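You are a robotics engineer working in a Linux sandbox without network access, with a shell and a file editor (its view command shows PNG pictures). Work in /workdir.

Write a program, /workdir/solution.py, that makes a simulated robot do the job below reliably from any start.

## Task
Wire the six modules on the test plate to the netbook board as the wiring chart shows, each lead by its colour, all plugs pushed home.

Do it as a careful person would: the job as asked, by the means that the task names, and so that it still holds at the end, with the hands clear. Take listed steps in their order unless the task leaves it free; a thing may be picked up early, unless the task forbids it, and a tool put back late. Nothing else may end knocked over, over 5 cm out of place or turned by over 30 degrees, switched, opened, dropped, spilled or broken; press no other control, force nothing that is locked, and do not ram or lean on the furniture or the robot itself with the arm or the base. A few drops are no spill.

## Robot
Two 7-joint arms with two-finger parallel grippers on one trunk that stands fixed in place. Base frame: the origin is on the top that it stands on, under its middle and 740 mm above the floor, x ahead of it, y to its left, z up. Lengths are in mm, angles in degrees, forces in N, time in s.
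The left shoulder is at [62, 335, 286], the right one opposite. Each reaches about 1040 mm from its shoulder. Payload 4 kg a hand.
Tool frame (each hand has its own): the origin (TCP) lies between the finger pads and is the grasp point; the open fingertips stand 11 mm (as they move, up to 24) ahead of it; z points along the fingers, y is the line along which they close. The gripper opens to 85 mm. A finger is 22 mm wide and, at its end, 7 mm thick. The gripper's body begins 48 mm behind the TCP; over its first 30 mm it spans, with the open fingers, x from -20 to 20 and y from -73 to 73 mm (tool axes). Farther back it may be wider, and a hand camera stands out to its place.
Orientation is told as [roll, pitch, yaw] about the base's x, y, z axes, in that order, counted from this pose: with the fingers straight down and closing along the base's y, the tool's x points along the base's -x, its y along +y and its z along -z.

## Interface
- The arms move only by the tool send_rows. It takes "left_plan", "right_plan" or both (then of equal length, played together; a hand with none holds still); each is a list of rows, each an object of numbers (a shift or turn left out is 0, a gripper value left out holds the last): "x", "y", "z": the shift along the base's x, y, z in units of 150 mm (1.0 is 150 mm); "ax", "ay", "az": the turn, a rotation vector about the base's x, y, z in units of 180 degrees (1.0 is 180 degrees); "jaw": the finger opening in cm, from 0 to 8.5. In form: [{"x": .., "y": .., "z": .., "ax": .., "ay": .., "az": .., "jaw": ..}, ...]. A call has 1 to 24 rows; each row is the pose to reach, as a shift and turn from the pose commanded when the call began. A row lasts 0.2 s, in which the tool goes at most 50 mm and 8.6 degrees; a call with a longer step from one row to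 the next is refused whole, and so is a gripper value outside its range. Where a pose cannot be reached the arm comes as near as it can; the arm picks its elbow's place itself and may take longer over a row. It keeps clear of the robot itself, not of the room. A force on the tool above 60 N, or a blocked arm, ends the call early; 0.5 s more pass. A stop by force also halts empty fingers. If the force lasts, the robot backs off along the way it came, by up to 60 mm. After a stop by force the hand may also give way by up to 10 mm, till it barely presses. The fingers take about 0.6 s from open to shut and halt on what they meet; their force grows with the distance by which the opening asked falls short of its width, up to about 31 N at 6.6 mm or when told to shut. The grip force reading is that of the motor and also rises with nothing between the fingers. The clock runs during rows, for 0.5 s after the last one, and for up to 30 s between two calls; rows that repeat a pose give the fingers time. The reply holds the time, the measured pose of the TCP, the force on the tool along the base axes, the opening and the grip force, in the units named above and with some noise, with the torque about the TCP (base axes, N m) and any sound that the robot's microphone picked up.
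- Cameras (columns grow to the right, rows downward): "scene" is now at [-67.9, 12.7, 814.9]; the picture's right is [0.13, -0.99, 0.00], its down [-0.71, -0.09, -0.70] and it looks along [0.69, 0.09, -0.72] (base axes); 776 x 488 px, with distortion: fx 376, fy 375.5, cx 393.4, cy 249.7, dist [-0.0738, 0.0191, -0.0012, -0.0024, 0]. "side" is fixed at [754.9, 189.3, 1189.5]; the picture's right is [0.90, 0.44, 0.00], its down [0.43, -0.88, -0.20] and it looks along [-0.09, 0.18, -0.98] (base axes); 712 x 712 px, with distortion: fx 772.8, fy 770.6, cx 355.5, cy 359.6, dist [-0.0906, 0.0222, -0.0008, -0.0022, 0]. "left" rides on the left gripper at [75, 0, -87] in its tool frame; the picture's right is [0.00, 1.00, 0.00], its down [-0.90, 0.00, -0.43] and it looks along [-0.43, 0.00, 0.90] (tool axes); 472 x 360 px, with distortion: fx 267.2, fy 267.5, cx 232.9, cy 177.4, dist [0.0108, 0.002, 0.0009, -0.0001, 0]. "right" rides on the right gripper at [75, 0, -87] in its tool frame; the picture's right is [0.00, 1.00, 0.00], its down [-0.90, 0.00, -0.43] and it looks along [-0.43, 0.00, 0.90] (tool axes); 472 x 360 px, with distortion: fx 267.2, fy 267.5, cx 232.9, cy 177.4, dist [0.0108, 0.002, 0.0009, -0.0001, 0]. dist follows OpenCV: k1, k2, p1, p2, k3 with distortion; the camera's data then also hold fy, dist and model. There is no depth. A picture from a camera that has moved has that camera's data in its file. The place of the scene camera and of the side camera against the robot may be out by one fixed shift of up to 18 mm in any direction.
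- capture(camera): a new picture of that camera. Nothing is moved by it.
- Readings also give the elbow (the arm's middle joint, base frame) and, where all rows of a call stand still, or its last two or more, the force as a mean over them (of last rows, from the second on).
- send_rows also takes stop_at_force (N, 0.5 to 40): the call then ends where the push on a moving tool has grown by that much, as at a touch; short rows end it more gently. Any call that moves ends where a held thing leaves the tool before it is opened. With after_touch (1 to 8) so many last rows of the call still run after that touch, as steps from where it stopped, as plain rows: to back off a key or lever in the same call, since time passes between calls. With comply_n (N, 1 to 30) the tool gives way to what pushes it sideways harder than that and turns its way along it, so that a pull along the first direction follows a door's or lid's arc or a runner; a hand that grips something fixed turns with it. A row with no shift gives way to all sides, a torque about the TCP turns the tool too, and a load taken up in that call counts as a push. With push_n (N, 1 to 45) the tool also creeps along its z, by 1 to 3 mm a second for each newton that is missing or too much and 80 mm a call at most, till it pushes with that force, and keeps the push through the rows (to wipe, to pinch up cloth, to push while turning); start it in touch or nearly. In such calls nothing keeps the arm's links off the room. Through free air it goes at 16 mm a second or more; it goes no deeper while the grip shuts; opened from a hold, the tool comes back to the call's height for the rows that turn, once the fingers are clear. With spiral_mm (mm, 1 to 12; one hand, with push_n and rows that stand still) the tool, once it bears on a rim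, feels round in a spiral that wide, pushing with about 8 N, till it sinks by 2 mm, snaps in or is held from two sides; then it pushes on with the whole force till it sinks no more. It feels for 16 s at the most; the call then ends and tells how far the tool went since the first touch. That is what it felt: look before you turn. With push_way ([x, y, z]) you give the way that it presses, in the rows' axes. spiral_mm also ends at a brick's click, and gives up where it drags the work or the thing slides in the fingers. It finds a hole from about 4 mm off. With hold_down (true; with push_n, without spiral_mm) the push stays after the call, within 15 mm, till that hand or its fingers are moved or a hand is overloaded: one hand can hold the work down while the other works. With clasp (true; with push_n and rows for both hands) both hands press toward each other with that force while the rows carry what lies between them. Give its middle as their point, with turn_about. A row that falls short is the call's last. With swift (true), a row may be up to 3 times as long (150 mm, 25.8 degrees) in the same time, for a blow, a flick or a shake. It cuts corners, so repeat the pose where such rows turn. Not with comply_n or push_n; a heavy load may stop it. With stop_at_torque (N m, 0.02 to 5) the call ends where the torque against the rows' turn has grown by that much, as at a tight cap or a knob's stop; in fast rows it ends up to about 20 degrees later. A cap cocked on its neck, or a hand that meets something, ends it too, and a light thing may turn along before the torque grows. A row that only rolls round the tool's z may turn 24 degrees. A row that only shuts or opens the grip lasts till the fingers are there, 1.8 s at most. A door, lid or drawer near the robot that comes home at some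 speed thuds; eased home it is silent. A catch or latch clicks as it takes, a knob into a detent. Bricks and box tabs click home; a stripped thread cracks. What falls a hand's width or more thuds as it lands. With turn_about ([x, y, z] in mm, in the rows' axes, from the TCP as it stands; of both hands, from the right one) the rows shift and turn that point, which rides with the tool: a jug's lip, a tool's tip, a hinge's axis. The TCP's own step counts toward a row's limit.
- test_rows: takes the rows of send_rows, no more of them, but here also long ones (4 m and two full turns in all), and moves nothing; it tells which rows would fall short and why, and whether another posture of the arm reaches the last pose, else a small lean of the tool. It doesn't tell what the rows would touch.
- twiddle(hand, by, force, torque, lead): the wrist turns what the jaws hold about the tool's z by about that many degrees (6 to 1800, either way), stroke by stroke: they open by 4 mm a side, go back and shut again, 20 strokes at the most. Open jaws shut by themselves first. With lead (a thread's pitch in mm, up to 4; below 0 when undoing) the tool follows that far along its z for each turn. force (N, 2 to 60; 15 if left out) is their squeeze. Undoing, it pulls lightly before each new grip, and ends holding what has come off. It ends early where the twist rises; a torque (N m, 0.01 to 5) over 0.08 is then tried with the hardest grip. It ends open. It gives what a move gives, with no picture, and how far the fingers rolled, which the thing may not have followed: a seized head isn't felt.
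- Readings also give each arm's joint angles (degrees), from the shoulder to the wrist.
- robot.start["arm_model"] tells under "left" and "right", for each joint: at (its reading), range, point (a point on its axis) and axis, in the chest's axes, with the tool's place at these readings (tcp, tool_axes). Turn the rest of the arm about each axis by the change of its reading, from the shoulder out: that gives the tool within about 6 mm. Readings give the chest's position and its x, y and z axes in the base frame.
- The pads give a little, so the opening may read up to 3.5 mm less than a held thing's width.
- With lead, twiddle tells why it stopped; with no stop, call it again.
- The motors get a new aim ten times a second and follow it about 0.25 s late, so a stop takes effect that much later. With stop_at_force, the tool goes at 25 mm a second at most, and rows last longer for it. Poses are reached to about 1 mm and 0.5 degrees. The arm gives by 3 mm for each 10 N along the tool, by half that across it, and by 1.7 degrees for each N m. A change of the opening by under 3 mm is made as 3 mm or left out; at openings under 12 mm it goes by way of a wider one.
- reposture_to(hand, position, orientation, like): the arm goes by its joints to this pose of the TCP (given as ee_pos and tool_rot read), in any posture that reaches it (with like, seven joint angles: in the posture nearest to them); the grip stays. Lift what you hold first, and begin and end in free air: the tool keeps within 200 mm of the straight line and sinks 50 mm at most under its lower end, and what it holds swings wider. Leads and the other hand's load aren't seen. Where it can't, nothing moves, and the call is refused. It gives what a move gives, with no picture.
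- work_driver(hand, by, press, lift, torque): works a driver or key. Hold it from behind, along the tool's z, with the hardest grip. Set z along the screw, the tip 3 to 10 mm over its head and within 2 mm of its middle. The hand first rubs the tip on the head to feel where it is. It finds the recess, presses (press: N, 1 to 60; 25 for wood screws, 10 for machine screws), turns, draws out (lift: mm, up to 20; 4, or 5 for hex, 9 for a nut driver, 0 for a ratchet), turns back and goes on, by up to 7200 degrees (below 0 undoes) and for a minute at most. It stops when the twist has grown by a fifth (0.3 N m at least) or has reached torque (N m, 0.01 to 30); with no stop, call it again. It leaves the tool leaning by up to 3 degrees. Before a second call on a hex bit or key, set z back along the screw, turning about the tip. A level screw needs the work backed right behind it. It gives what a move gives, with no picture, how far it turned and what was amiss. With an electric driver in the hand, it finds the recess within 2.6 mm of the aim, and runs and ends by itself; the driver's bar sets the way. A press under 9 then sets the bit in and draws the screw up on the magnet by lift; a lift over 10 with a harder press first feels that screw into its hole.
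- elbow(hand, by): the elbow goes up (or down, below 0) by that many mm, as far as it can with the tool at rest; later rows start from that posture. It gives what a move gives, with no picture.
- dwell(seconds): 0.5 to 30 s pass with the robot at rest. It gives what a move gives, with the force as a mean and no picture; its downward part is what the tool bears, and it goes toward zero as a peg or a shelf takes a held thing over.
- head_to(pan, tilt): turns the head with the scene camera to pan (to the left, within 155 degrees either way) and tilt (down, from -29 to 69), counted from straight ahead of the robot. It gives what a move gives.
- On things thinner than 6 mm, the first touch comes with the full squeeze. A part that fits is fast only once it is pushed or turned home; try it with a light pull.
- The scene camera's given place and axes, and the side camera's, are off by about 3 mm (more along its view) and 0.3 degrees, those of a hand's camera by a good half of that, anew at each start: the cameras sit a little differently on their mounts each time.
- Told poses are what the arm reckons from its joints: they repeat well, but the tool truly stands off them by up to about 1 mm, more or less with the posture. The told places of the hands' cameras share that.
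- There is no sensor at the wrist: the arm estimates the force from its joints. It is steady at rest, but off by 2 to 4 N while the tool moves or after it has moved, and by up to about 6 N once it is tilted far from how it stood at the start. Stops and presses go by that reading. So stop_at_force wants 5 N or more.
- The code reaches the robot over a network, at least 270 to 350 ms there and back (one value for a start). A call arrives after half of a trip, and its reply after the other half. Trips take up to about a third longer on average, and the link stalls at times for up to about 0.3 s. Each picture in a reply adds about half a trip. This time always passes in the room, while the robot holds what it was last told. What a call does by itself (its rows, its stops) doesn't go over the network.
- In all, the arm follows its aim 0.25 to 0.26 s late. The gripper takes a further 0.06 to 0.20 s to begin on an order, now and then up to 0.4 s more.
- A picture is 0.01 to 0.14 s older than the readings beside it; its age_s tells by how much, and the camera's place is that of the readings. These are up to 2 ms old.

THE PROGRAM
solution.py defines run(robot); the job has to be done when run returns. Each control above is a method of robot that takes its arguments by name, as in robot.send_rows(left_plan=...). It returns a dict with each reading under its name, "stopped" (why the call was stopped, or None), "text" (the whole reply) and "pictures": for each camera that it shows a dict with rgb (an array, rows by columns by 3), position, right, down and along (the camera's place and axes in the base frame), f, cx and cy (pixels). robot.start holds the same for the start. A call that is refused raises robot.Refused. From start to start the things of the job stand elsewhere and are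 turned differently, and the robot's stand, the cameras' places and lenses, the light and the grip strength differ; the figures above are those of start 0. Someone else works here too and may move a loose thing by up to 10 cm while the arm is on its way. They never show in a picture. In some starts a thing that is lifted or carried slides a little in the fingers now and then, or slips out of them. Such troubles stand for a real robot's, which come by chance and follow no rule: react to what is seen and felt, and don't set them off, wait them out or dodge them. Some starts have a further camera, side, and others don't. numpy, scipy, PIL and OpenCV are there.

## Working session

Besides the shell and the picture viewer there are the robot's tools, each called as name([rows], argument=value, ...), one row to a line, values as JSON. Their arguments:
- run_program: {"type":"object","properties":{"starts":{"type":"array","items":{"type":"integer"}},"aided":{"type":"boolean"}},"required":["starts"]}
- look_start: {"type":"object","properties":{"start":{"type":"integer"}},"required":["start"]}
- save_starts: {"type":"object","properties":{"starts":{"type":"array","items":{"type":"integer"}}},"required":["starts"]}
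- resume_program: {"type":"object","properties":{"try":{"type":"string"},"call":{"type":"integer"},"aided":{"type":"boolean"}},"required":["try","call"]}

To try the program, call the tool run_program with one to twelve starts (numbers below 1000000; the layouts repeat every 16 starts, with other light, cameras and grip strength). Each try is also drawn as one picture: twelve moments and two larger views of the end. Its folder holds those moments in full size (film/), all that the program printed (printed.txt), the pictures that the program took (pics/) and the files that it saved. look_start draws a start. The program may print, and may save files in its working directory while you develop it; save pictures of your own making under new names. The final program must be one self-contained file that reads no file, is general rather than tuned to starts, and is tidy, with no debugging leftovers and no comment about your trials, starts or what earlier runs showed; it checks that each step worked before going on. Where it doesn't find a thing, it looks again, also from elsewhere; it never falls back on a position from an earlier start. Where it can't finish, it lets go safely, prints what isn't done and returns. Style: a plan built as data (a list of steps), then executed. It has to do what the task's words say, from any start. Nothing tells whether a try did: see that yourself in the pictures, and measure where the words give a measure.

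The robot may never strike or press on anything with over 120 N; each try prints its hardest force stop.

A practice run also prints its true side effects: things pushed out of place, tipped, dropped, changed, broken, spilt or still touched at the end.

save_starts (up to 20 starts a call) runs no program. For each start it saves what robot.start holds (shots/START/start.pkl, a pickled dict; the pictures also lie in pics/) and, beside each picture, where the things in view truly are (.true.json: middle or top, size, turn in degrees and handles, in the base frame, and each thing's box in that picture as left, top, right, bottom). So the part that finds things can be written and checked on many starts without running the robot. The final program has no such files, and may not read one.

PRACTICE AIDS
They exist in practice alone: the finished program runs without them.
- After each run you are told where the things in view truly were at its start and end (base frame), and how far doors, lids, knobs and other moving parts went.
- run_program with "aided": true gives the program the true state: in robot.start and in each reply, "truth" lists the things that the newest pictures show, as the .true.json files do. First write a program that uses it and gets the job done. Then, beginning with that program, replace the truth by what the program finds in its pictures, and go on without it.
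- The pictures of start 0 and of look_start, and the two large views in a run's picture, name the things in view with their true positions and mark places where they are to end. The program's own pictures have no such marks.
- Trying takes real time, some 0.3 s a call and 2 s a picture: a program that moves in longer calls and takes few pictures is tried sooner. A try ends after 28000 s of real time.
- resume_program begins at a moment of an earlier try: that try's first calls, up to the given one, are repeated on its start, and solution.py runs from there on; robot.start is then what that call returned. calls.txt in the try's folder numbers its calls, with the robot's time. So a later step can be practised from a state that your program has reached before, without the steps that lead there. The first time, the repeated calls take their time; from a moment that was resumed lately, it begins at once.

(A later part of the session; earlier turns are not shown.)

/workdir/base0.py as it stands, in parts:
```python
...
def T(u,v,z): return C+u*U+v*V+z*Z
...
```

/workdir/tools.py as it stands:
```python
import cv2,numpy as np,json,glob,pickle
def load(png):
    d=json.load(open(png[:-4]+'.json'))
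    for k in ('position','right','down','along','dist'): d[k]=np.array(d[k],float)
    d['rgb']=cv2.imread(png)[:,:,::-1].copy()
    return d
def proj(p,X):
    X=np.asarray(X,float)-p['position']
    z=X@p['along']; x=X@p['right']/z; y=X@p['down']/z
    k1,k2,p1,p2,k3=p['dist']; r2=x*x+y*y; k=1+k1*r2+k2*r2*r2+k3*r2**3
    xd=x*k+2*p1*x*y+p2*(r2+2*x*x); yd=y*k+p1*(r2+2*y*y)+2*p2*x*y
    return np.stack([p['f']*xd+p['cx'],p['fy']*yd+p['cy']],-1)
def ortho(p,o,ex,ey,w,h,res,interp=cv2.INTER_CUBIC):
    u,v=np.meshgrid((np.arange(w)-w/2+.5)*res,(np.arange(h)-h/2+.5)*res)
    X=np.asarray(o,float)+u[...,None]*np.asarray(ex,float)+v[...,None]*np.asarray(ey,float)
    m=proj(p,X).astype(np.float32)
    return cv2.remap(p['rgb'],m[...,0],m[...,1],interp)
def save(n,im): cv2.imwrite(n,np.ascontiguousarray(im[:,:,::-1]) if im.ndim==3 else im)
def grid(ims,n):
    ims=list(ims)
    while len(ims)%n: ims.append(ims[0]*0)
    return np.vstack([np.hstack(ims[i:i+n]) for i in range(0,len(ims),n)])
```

View /workdir/v/a.png

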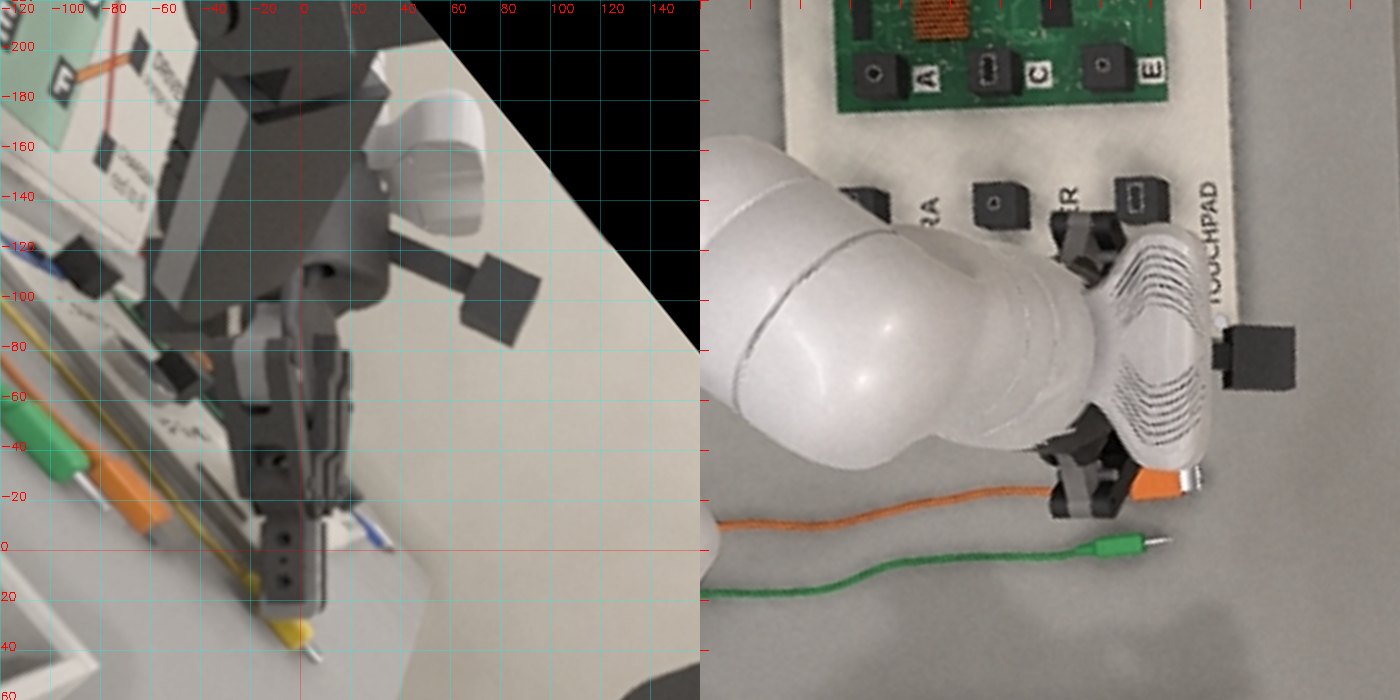

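View /workdir/runs/003_start1/pics/041_side.png

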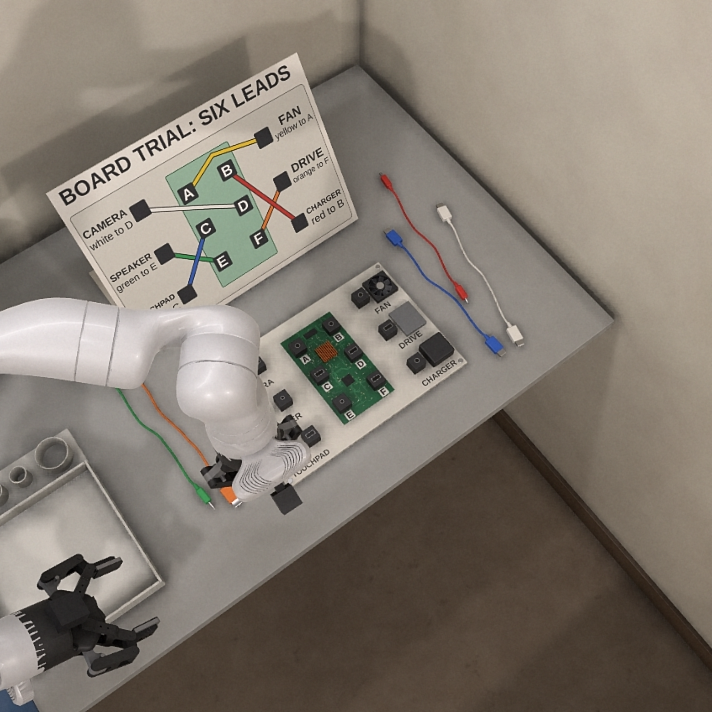

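```bash
cd /workdir; cat > /tmp/a.py <<'E'
import sys; sys.path.insert(0,'.')
from tools import *
from base0 import *
import os
ims=[]
for s in range(16):
    f=f'shots/{s}/pics/000_side.png'
    if os.path.exists(f):
        p=load(f); im=ortho(p,T(0,140,0),U,-V,470,380,2.0).copy(); cv2.putText(im,str(s),(4,16),0,.6,(255,0,255),2); ims.append(im)
save('v/a.png',grid(ims,4))
E
python3 /tmp/a.py
```

```text
(no output)
```

View /workdir/v/a.png

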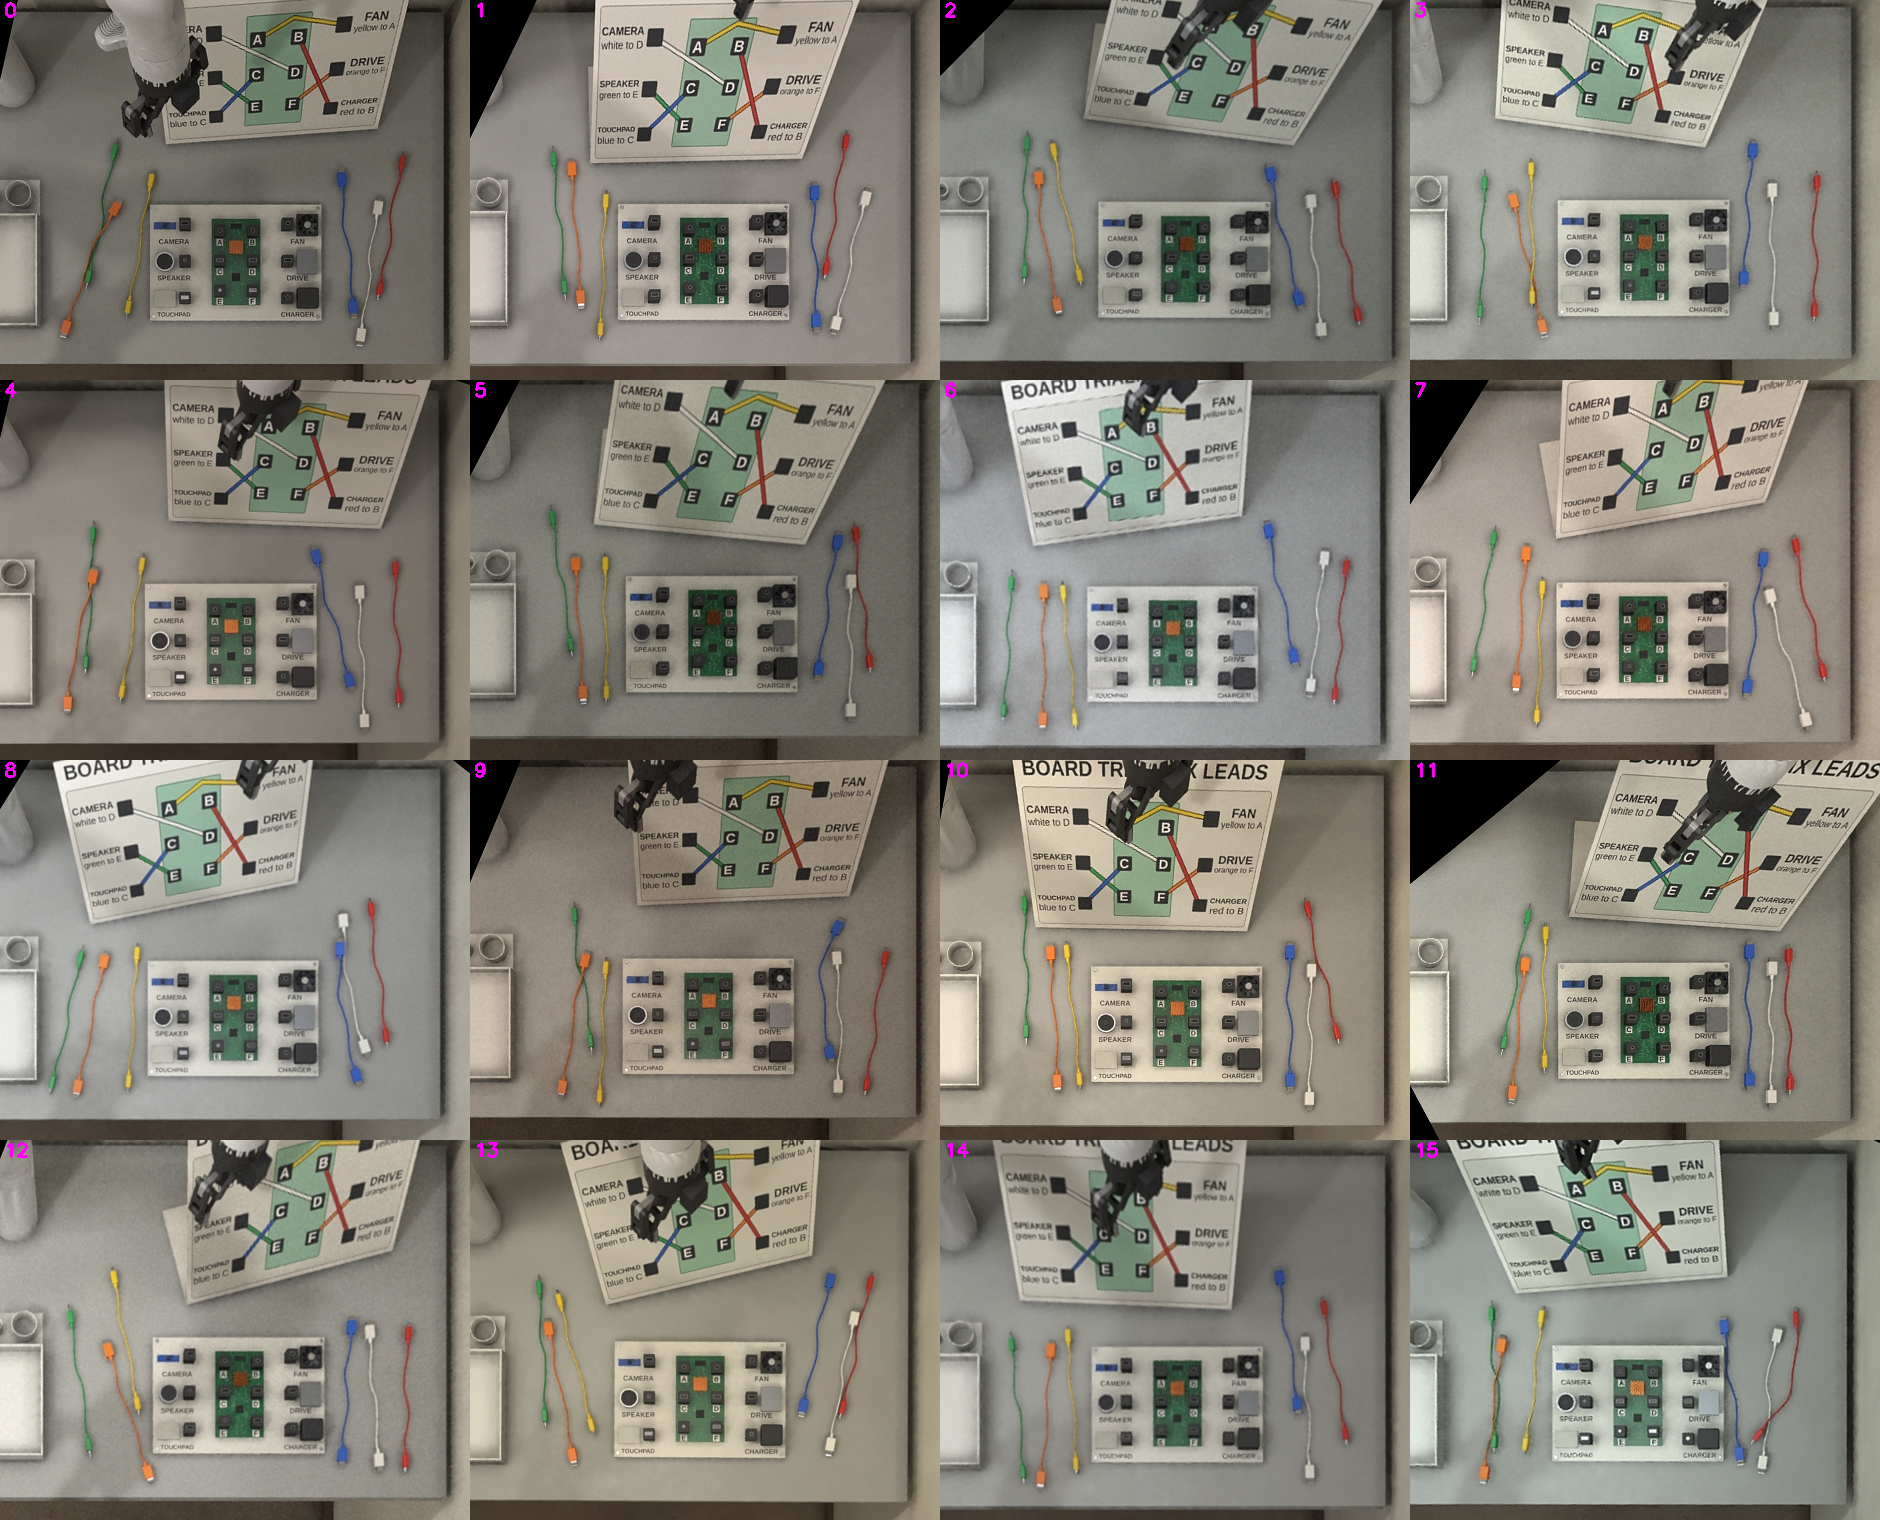

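```bash
cd /workdir; cat > /tmp/a.py <<'E'
import sys; sys.path.insert(0,'.')
from tools import *
from base0 import *
from scipy.optimize import least_squares
p=load('shots/1/pics/000_side.png')
im=p['rgb']
def chart(x):
    u,v,a,lean,w,h=x;e=np.cos(a)*U+np.sin(a)*V;n=-np.sin(a)*U+np.cos(a)*V;up=np.cos(lean)*n+np.sin(lean)*Z
    c=T(u,v,0);return np.array([c-e*w/2+up*h,c+e*w/2+up*h,c+e*w/2,c-e*w/2])
obs=np.array([[47,191],[297,53],[357,218],proj(p,T(-230,196,0))])
r=least_squares(lambda x:(proj(p,chart(x))-obs).ravel(),[0,200,0,.8,426,300]);print(r.x,np.degrees(r.x[3]),r.fun)
c=chart(r.x);e=(c[1]-c[0])/r.x[4];up=(c[0]-c[3])/r.x[5]
a=ortho(p,c.mean(0),e,-up,900,680,.5)
q=load('shots/1/pics/000_scene.png');b=ortho(q,c.mean(0),e,-up,900,680,.5)
save('v/a.png',np.hstack([a,b]))
E
python3 /tmp/a.py
```

```text
[-1.79143878e+01  1.99936036e+02  1.30708679e-02  1.05574417e+00
  4.21227130e+02  3.02527733e+02] 60.489685430212326 [-0.51903523  0.69033668 -0.04166569 -0.34609328  0.23511047  0.64422771
  0.43091859 -1.040172  ]
```

View /workdir/v/a.png

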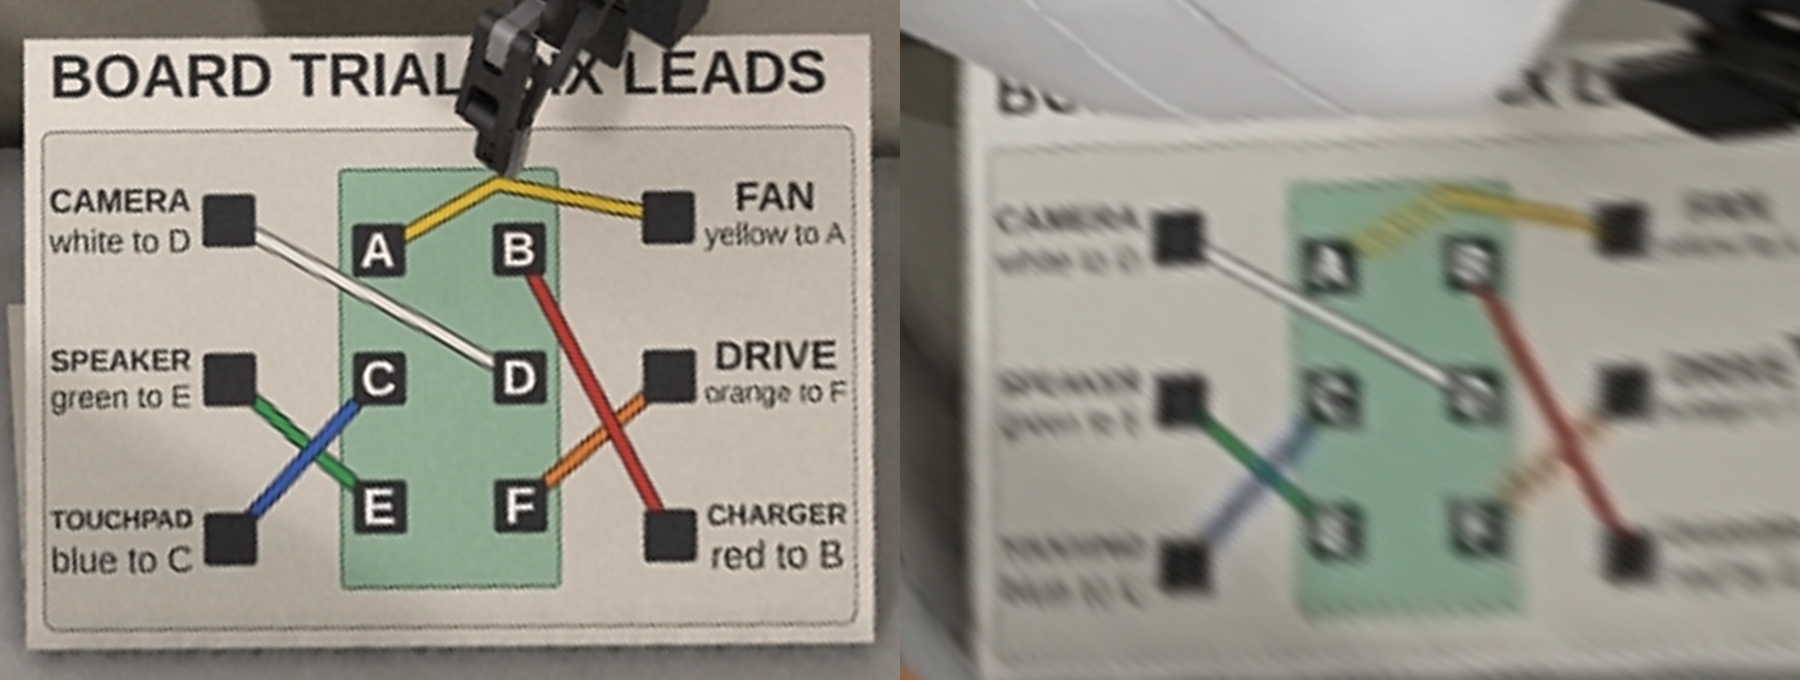

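```bash
cd /workdir
for r in 005 008 009; do echo == $r; cut -c1-170 runs/${r}_start1/printed.txt | tail -42; done; sed -n '/^def run/,$p' runs/009_start1/solution.py
```

```text
== 005
t=89.9 left z=63.4 err [0.4 0.1 8.3] 0.6 f=[-5.6  0.1 16.3] gap=10.8 
t=91.3 left z=63.4 err [0.4 0.1 9.3] 0.6 f=[-5.7  0.1 16.7] gap=10.8 
t=92.7 left z=62.9 err [ 0.4 -0.1  9.8] 0.7 f=[-6.3  0.  18.4] gap=10.8 
t=94.0 left z=62.6 err [ 0.4 -0.1 10.5] 0.7 f=[-6.8 -0.2 19.7] gap=10.8 
t=95.4 left z=58.9 err [ 0.5 -0.1  7.8] 0.5 f=[-6.   0.4 15.6] gap=10.8  heard: snap
t=96.8 left z=58.9 err [ 0.5 -0.2  8.8] 0.6 f=[-6.2  0.3 16.3] gap=10.8 
t=98.2 left z=58.5 err [ 0.5 -0.2  9.4] 0.6 f=[-6.5  0.3 17.8] gap=10.8 
t=99.6 left z=58.4 err [ 0.4 -0.2 10.3] 0.8 f=[-7.1  0.1 20.3] gap=10.8 
t=101.0 left z=58.4 err [ 0.4 -0.3 11.3] 0.8 f=[-7.7 -0.2 22. ] gap=10.8 
t=102.4 left z=58.6 err [ 0.5 -0.3 12.5] 1.0 f=[-8.2 -0.5 23.8] gap=10.8 
t=103.7 left z=58.6 err [ 0.4 -0.4 13.5] 1.1 f=[-8.7 -0.9 25.5] gap=10.8 
t=105.1 left z=58.5 err [ 0.4 -0.4 14.4] 1.2 f=[-9.2 -1.4 27.3] gap=10.8 
t=106.5 left z=58.5 err [ 0.4 -0.4 15.4] 1.2 f=[-9.9 -1.8 29. ] gap=10.8 
t=107.9 left z=58.5 err [ 0.4 -0.4 16.4] 1.3 f=[-9.8 -2.  29. ] gap=10.8 
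t=109.3 left z=58.4 err [ 0.4 -0.4 17.3] 1.3 f=[-10.4  -2.4  30.7] gap=10.8 
t=110.7 left z=58.4 err [ 0.3 -0.5 18.3] 1.4 f=[-11.1  -2.7  32.4] gap=10.8 
t=112.1 left z=58.3 err [ 0.3 -0.5 19.2] 1.5 f=[-11.7  -2.8  34.1] gap=10.8 
t=113.5 left z=58.3 err [ 0.3 -0.5 20.2] 1.6 f=[-12.3  -3.1  36. ] gap=10.8 
   TRUTH yellow plug [99.7 70.  37. ] -29.0 1 [20.0, 55.0]
   TRUTH yellow plug [209.3  62.2   6. ] -144.0 90 [0.0, 11.0]
t=115.6 left z=58.8 err [0.2 0.6 0.5] 0.1 f=[-1.6  3.   1.1] gap=10.8 
t=117.0 left z=58.8 err [ 0.2  0.5 -0.5] 0.2 f=[-2.4  4.2  0.4] gap=10.8 
t=118.3 left z=58.8 err [ 0.3  0.6 -1.5] 0.3 f=[-1.9  4.5 -1. ] gap=10.8 
t=119.7 left z=58.9 err [ 0.3  0.6 -2.4] 0.2 f=[-1.3  4.8 -2.8] gap=10.8 
t=121.1 left z=58.9 err [ 0.3  0.6 -3.4] 0.3 f=[-0.6  5.2 -4.4] gap=10.8 
t=122.5 left z=58.9 err [ 0.3  0.6 -4.4] 0.3 f=[ 0.1  5.3 -6.1] gap=10.8 
t=123.9 left z=59.0 err [ 0.4  0.6 -5.3] 0.4 f=[ 0.6  5.8 -7.9] gap=10.8 
t=125.3 left z=59.0 err [ 0.4  0.7 -6.3] 0.5 f=[ 1.3  6.  -9.7] gap=10.8 
t=126.7 left z=58.9 err [0.3 0.5 0.6] 0.4 f=[-3.1  3.9  2.1] gap=10.8 
t=128.4 left z=57.8 err [ 0.5 -0.3 -0.5] 0.3 f=[-0.8  0.6  0.4] gap=30.1 
t=129.9 left z=88.4 err [-0. -0. -0.] 0.3 f=[-0.6  1.2  0.4] gap=30.1 
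t=132.8 left z=209.1 err [ 0.7 -0.1  0.7] 0.1 f=[ 0.9 -0.1 -0.7] gap=30.1 
   TRUTH yellow plug [100.4  69.3  38. ] -30.0 2 [20.0, 55.0]
   TRUTH yellow plug [209.3  62.2   6. ] -137.0 90 [0.0, 11.0]
== 008
t=191.7 left z=62.9 err [0.  0.  0.1] 1.5 f=[ 3.2 -4.3 14. ] gap=16.7 
t=193.9 left z=62.8 err [0.1 0.1 0. ] 1.4 f=[-0.1  0.9 -0.4] gap=30.1 
   TRUTH orange plug [-55.9 -81.3  17. ] -93.0 90 [8.0, 25.0]
   TRUTH orange plug [-186.7  -11.3    9. ] -110.0 87 [0.0, 18.0]
t=196.4 left z=49.6 err [ -4.    4.  -10.1] 0.4 f=[ 0.5  0.8 -1. ] gap=30.1 
t=198.6 left z=49.4 err [ -3.8   3.8 -10.3] 0.3 f=[ 1.1  0.4 -0.5] gap=22.0 
t=200.4 left z=49.4 err [-3.8  3.9 -8.3] 0.3 f=[-0.9 -0.3  2.2] gap=22.0 
t=201.8 left z=49.3 err [-3.9  3.9 -6.4] 0.1 f=[-2.   0.4  7.2] gap=22.0 
t=203.1 left z=49.3 err [-3.9  3.9 -4.4] 0.2 f=[-3.6 -0.5  7.9] gap=22.0 
t=204.5 left z=49.3 err [-3.9  3.9 -2.4] 0.3 f=[-3.6  0.8 12.4] gap=22.0 
t=205.9 left z=49.2 err [-3.9  4.  -0.5] 0.4 f=[-5.6  0.3 16.1] gap=22.0 
t=207.3 left z=49.1 err [-3.9  4.   1.4] 0.4 f=[-7.7 -0.3 18.8] gap=22.0 
t=208.7 left z=49.1 err [-3.9  4.   3.4] 0.5 f=[-9.2 -0.1 22.3] gap=22.0 
t=210.1 left z=49.2 err [-3.9  4.   5.5] 0.7 f=[-10.5   0.   25.9] gap=22.0 
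t=211.5 left z=49.1 err [-3.9  4.1  7.4] 0.7 f=[-10.9   0.7  30.5] gap=22.0 
t=212.8 left z=49.0 err [-3.9  4.1  9.3] 0.8 f=[-12.3   0.7  34.2] gap=22.0 
t=214.2 left z=49.0 err [-3.9  4.1 11.3] 1.0 f=[-14.3   0.4  36.9] gap=22.0 
   TRUTH orange plug [-55.9 -81.3  17. ] -93.0 90 [8.0, 25.0]
   TRUTH orange plug [-186.7  -11.3    9. ] -110.0 87 [0.0, 18.0]
t=216.2 left z=49.0 err [ -3.7   3.8 -10.7] 0.3 f=[ 1.3  1.7 -0.8] gap=22.0 
t=218.4 left z=49.1 err [ -3.7   3.7 -11.6] 0.3 f=[ 0.8  1.6 -6.2] gap=22.0 
t=219.8 left z=49.1 err [ -3.7   3.7 -12.6] 0.4 f=[ 0.7  3.  -8.9] gap=22.0 
t=221.2 left z=49.2 err [ -3.6   3.7 -13.5] 0.5 f=[  0.5   2.7 -10.9] gap=22.0 
t=222.5 left z=49.2 err [ -3.7   3.7 -14.5] 0.5 f=[  0.5   2.4 -13.8] gap=22.0 
t=223.9 left z=49.3 err [ -3.7   3.7 -15.4] 0.5 f=[  1.7   2.6 -14.8] gap=22.0 
t=225.3 left z=49.3 err [ -3.6   3.6 -16.4] 0.6 f=[  1.4   1.8 -17.8] gap=22.0 
t=226.7 left z=49.4 err [ -3.7   3.7 -17.3] 0.6 f=[  2.7   3.  -16.8] gap=22.0 
t=228.1 left z=49.5 err [ -3.7   3.7 -18.2] 0.6 f=[  1.9   1.9 -19.6] gap=22.0 
   TRUTH orange plug [-55.9 -81.3  17. ] -93.0 90 [8.0, 25.0]
   TRUTH orange plug [-186.7  -11.3    9. ] -110.0 87 [0.0, 18.0]
== 009
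t=37.6 left z=200.8 err [ 0.3 -0.7  0.8] 0.2 f=[-0.5  0.5 -1. ] gap=17.1 
t=41.0 left z=200.4 err [ 0.3 -0.8  0.4] 0.3 f=[-0.2  0.7 -1.1] gap=17.1 
t=44.4 left z=200.0 err [ 0.6 -0.1  0. ] 0.1 f=[-0.1  1.  -0.2] gap=17.1 
t=46.5 left z=108.5 err [ 0.  -0.1  0.3] 0.3 f=[ 1.2  1.1 -0.1] gap=17.1 
   TRUTH orange plug [-99.7 -74.2  88. ] -136.0 1 [71.0, 106.0]
   TRUTH orange plug [-193.7  -75.    17. ] -176.0 33 [-3.0, 37.0]
t=49.0 left z=71.5 err [0.  0.3 0.3] 0.2 f=[ 1.1  0.9 -0.5] gap=16.7 
t=50.8 left z=68.5 err [ 0.4 -0.6  0.3] 0.3 f=[ 0.8  1.1 -0.8] gap=16.7 
t=52.2 left z=66.9 err [ 0.7 -0.9  0.7] 0.3 f=[ 1.1  0.2 -0.4] gap=16.7 
t=53.7 left z=65.5 err [ 0.7 -0.4  1.3] 0.5 f=[ 1.9 -1.3  1.7] gap=16.7 
t=55.1 left z=64.6 err [ 0.9 -0.4  2.4] 0.4 f=[ 0.4 -0.1  3.9] gap=16.7 
t=56.5 left z=63.9 err [ 0.9 -0.3  3.7] 0.5 f=[1.  0.5 5.9] gap=16.7 
t=57.8 left z=63.2 err [ 0.9 -0.3  5. ] 0.6 f=[-1.1  0.1  8.2] gap=16.7 
t=59.2 left z=62.0 err [ 0.6 -0.1  5.8] 0.7 f=[-0.3  0.5  9.5] gap=16.7 
t=60.6 left z=62.0 err [ 0.5 -0.1  7.8] 0.8 f=[-1.3  0.6 12.3] gap=16.7 
t=62.0 left z=58.2 err [ 0.8 -0.2  6. ] 0.7 f=[-0.5  0.6  9.3] gap=16.7  heard: snap
   TRUTH orange plug [-100.4  -75.    38. ] -135.0 1 [20.0, 55.0]
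   TRUTH orange plug [-205.1  -76.4   10. ] -164.0 79 [-2.0, 22.0]
t=64.3 left z=58.2 err [ 0.1 -0.2  0. ] 0.3 f=[ 1.  -0.3  1. ] gap=16.7 
t=65.7 left z=58.3 err [ 0.2 -0.3 -1.9] 0.3 f=[ 1.   0.8 -5.3] gap=16.7 
t=67.0 left z=58.5 err [ 0.4 -0.5 -3.7] 0.6 f=[  0.6   2.1 -12.2] gap=16.7 
t=68.4 left z=62.2 err [ 0.4 -0.5 -2. ] 0.5 f=[-1.5  2.1 -9.2] gap=16.7 
t=69.8 left z=67.5 err [ 1.  -0.5  1.3] 0.3 f=[ 1.6 -0.6 -1.3] gap=16.7  heard: pop
t=71.2 left z=67.6 err [ 0.7 -0.6 -0.6] 0.3 f=[ 1.4 -0.9 -1.2] gap=16.7 
t=72.6 left z=70.7 err [ 0.6 -0.1  0.5] 0.3 f=[ 0.3  0.5 -1.3] gap=16.7 
   TRUTH orange plug [-99.7 -74.2  50. ] -135.0 3 [32.0, 68.0]
   TRUTH orange plug [-205.1  -76.4   10. ] -164.0 80 [-2.0, 22.0]
def run(robot):
    L=Arm(robot,'left')
    th=40;tip=np.array([9.07,0,41.77])
    L.move(T(-100,20,200),tool(135,10))
    L.move(T(-100,20,200),tool(225,10))
    L.move(T(-100,0,200),tool(315,10))
    R=tool(315,th);s=sock('TP')
    L.move(s+[0,0,40]-R@tip,R,hold=2);truth(robot.capture(camera='side'),'orange')
    o=s-R@tip
    L.move(o+[0,0,3],R,step=10,hold=2);e=L.p-L.cp;e[2]=0;o=o-e;L.shot()
    for z in range(0,-30,-2):
        L.move(o+[0,0,z],hold=2)
        if L.f[2]>38 or extra(L.d): break
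    L.shot();truth(robot.capture(camera='side'),'orange')
    p=L.p.copy()
    for z in range(0,14,2): L.move(p+[0,0,z],hold=2)
    truth(robot.capture(camera='side'),'orange')
```

```bash
cd /workdir; cat > /tmp/a.py <<'E'
import sys; sys.path.insert(0,'.')
from tools import *
from base0 import *
def bal(rgb):
    a=rgb.astype(np.float32)+2
    m=a.reshape(-1,3)[::7];m=m[m.sum(1)>200]
    g=np.median(m/m.mean(1,keepdims=True),0)
    return a/g,g
for s in (16,21,24,31):
    log=pickle.load(open(f'runs/010_start{s}/log.pkl','rb'))
    st={}
    for tag,p,tr,_,_ in log:
        p=dict(p)
        for k in ('position','right','down','along','dist'): p[k]=np.array(p[k],float)
        a,g=bal(p['rgb'])
        pts=[(t['name'],np.array(t['centre'])) for t in tr if 'plug' in t['name']] if tag=='near' else []
        if tag=='plate': pts=[('board',T(0,-65,12)),('sink',T(0,29,22)),('pcb',T(-150,70,14)),('plate',T(62,20,8)),('table',T(0,-160,0)),('sock',T(38,-60,30))]
        for n,c in pts:
            x,y=proj(p,c).round().astype(int)
            if 5<x<465 and 5<y<(205 if tag=='near' else 350): st.setdefault(n,[]).append(np.median(a[y-2:y+3,x-2:x+3].reshape(-1,3),0))
        if tag=='near':
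            r=a[...,0]/(a[...,1]+a[...,2]);m=r>2
            if m.sum()>200: st.setdefault('red',[]).append(np.median(a[m],0))
    print(s,g.round(2),{k:p[k] for k in ('f','cx','cy')})
    for n,v in st.items():
        v=np.array(v);m=np.median(v,0);h=cv2.cvtColor((v/255).astype(np.float32)[None],cv2.COLOR_RGB2HSV)[0]
        print('  ',n.ljust(12),m.round(),'hue',h[:,0].min().round(),h[:,0].max().round(),'sat',h[:,1].min().round(2),h[:,1].max().round(2))
ims=[cv2.resize(load(f'shots/{s}/pics/000_scene.png')['rgb'][120:420,130:500],None,fx=1.25,fy=1.25) for s in range(16)]
save('v/a.png',grid(ims,4))
E
python3 /tmp/a.py
```

```text
16 [1.09 1.01 0.9 ] {'f': 267.2, 'cx': 232.9, 'cy': 177.4}
   board        [42. 79. 58.] hue 144.0 146.0 sat 0.46 0.46
   sink         [161.  97.  55.] hue 23.0 24.0 sat 0.65 0.67
   pcb          [ 77.  94. 144.] hue 225.0 226.0 sat 0.39 0.54
   plate        [147. 147. 144.] hue 37.0 67.0 sat 0.01 0.03
   table        [134. 135. 138.] hue 215.0 223.0 sat 0.02 0.03
   sock         [55. 55. 57.] hue 224.0 267.0 sat 0.04 0.07
   white plug   [167. 167. 166.] hue 61.0 329.0 sat 0.0 0.01
   green plug   [ 60. 123.  78.] hue 135.0 137.0 sat 0.48 0.57
   yellow plug  [188. 159.  49.] hue 47.0 48.0 sat 0.69 0.77
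   orange plug  [184. 102.  51.] hue 22.0 24.0 sat 0.69 0.76
21 [1.06 1.02 0.92] {'f': 267.2, 'cx': 232.9, 'cy': 177.4}
   board        [37. 72. 52.] hue 144.0 146.0 sat 0.48 0.5
   sink         [152.  89.  50.] hue 22.0 23.0 sat 0.67 0.67
   pcb          [ 71.  89. 139.] hue 224.0 225.0 sat 0.41 0.56
   plate        [143. 142. 140.] hue 26.0 91.0 sat 0.01 0.03
   table        [131. 132. 134.] hue 215.0 217.0 sat 0.02 0.03
   sock         [51. 52. 53.] hue 201.0 208.0 sat 0.03 0.04
   white plug   [154. 153. 152.] hue 16.0 217.0 sat 0.0 0.02
   green plug   [ 56. 115.  72.] hue 136.0 138.0 sat 0.5 0.55
   yellow plug  [162. 137.  42.] hue 47.0 48.0 sat 0.71 0.78
   orange plug  [168.  90.  43.] hue 22.0 24.0 sat 0.69 0.77
24 [1.06 1.01 0.93] {'f': 267.2, 'cx': 232.9, 'cy': 177.4}
   board        [51. 98. 69.] hue 143.0 145.0 sat 0.48 0.49
   sink         [206. 128.  76.] hue 23.0 25.0 sat 0.62 0.65
   pcb          [104. 123. 181.] hue 225.0 226.0 sat 0.34 0.51
   plate        [190. 188. 185.] hue 36.0 38.0 sat 0.03 0.03
   table        [173. 175. 178.] hue 214.0 225.0 sat 0.03 0.03
   sock         [67. 67. 69.] hue 213.0 255.0 sat 0.04 0.04
   white plug   [202. 202. 202.] hue 36.0 351.0 sat 0.0 0.04
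   green plug   [ 74. 154.  99.] hue 138.0 138.0 sat 0.51 0.57
   orange plug  [190. 105.  53.] hue 22.0 24.0 sat 0.65 0.76
   yellow plug  [196. 165.  47.] hue 47.0 48.0 sat 0.67 0.77
31 [1.02 1.03 0.95] {'f': 267.2, 'cx': 232.9, 'cy': 177.4}
   board        [44. 81. 59.] hue 144.0 144.0 sat 0.45 0.46
   sink         [139.  80.  44.] hue 23.0 23.0 sat 0.67 0.71
   pcb          [ 67.  82. 127.] hue 224.0 226.0 sat 0.38 0.57
   plate        [148. 147. 143.] hue 37.0 49.0 sat 0.03 0.03
   table        [141. 143. 145.] hue 204.0 228.0 sat 0.02 0.03
   sock         [52. 53. 55.] hue 202.0 239.0 sat 0.03 0.08
   white plug   [169. 167. 166.] hue 11.0 28.0 sat 0.01 0.02
   green plug   [ 52. 110.  69.] hue 137.0 138.0 sat 0.51 0.58
   yellow plug  [153. 129.  39.] hue 47.0 47.0 sat 0.7 0.76
   orange plug  [152.  80.  34.] hue 22.0 23.0 sat 0.71 0.78
```

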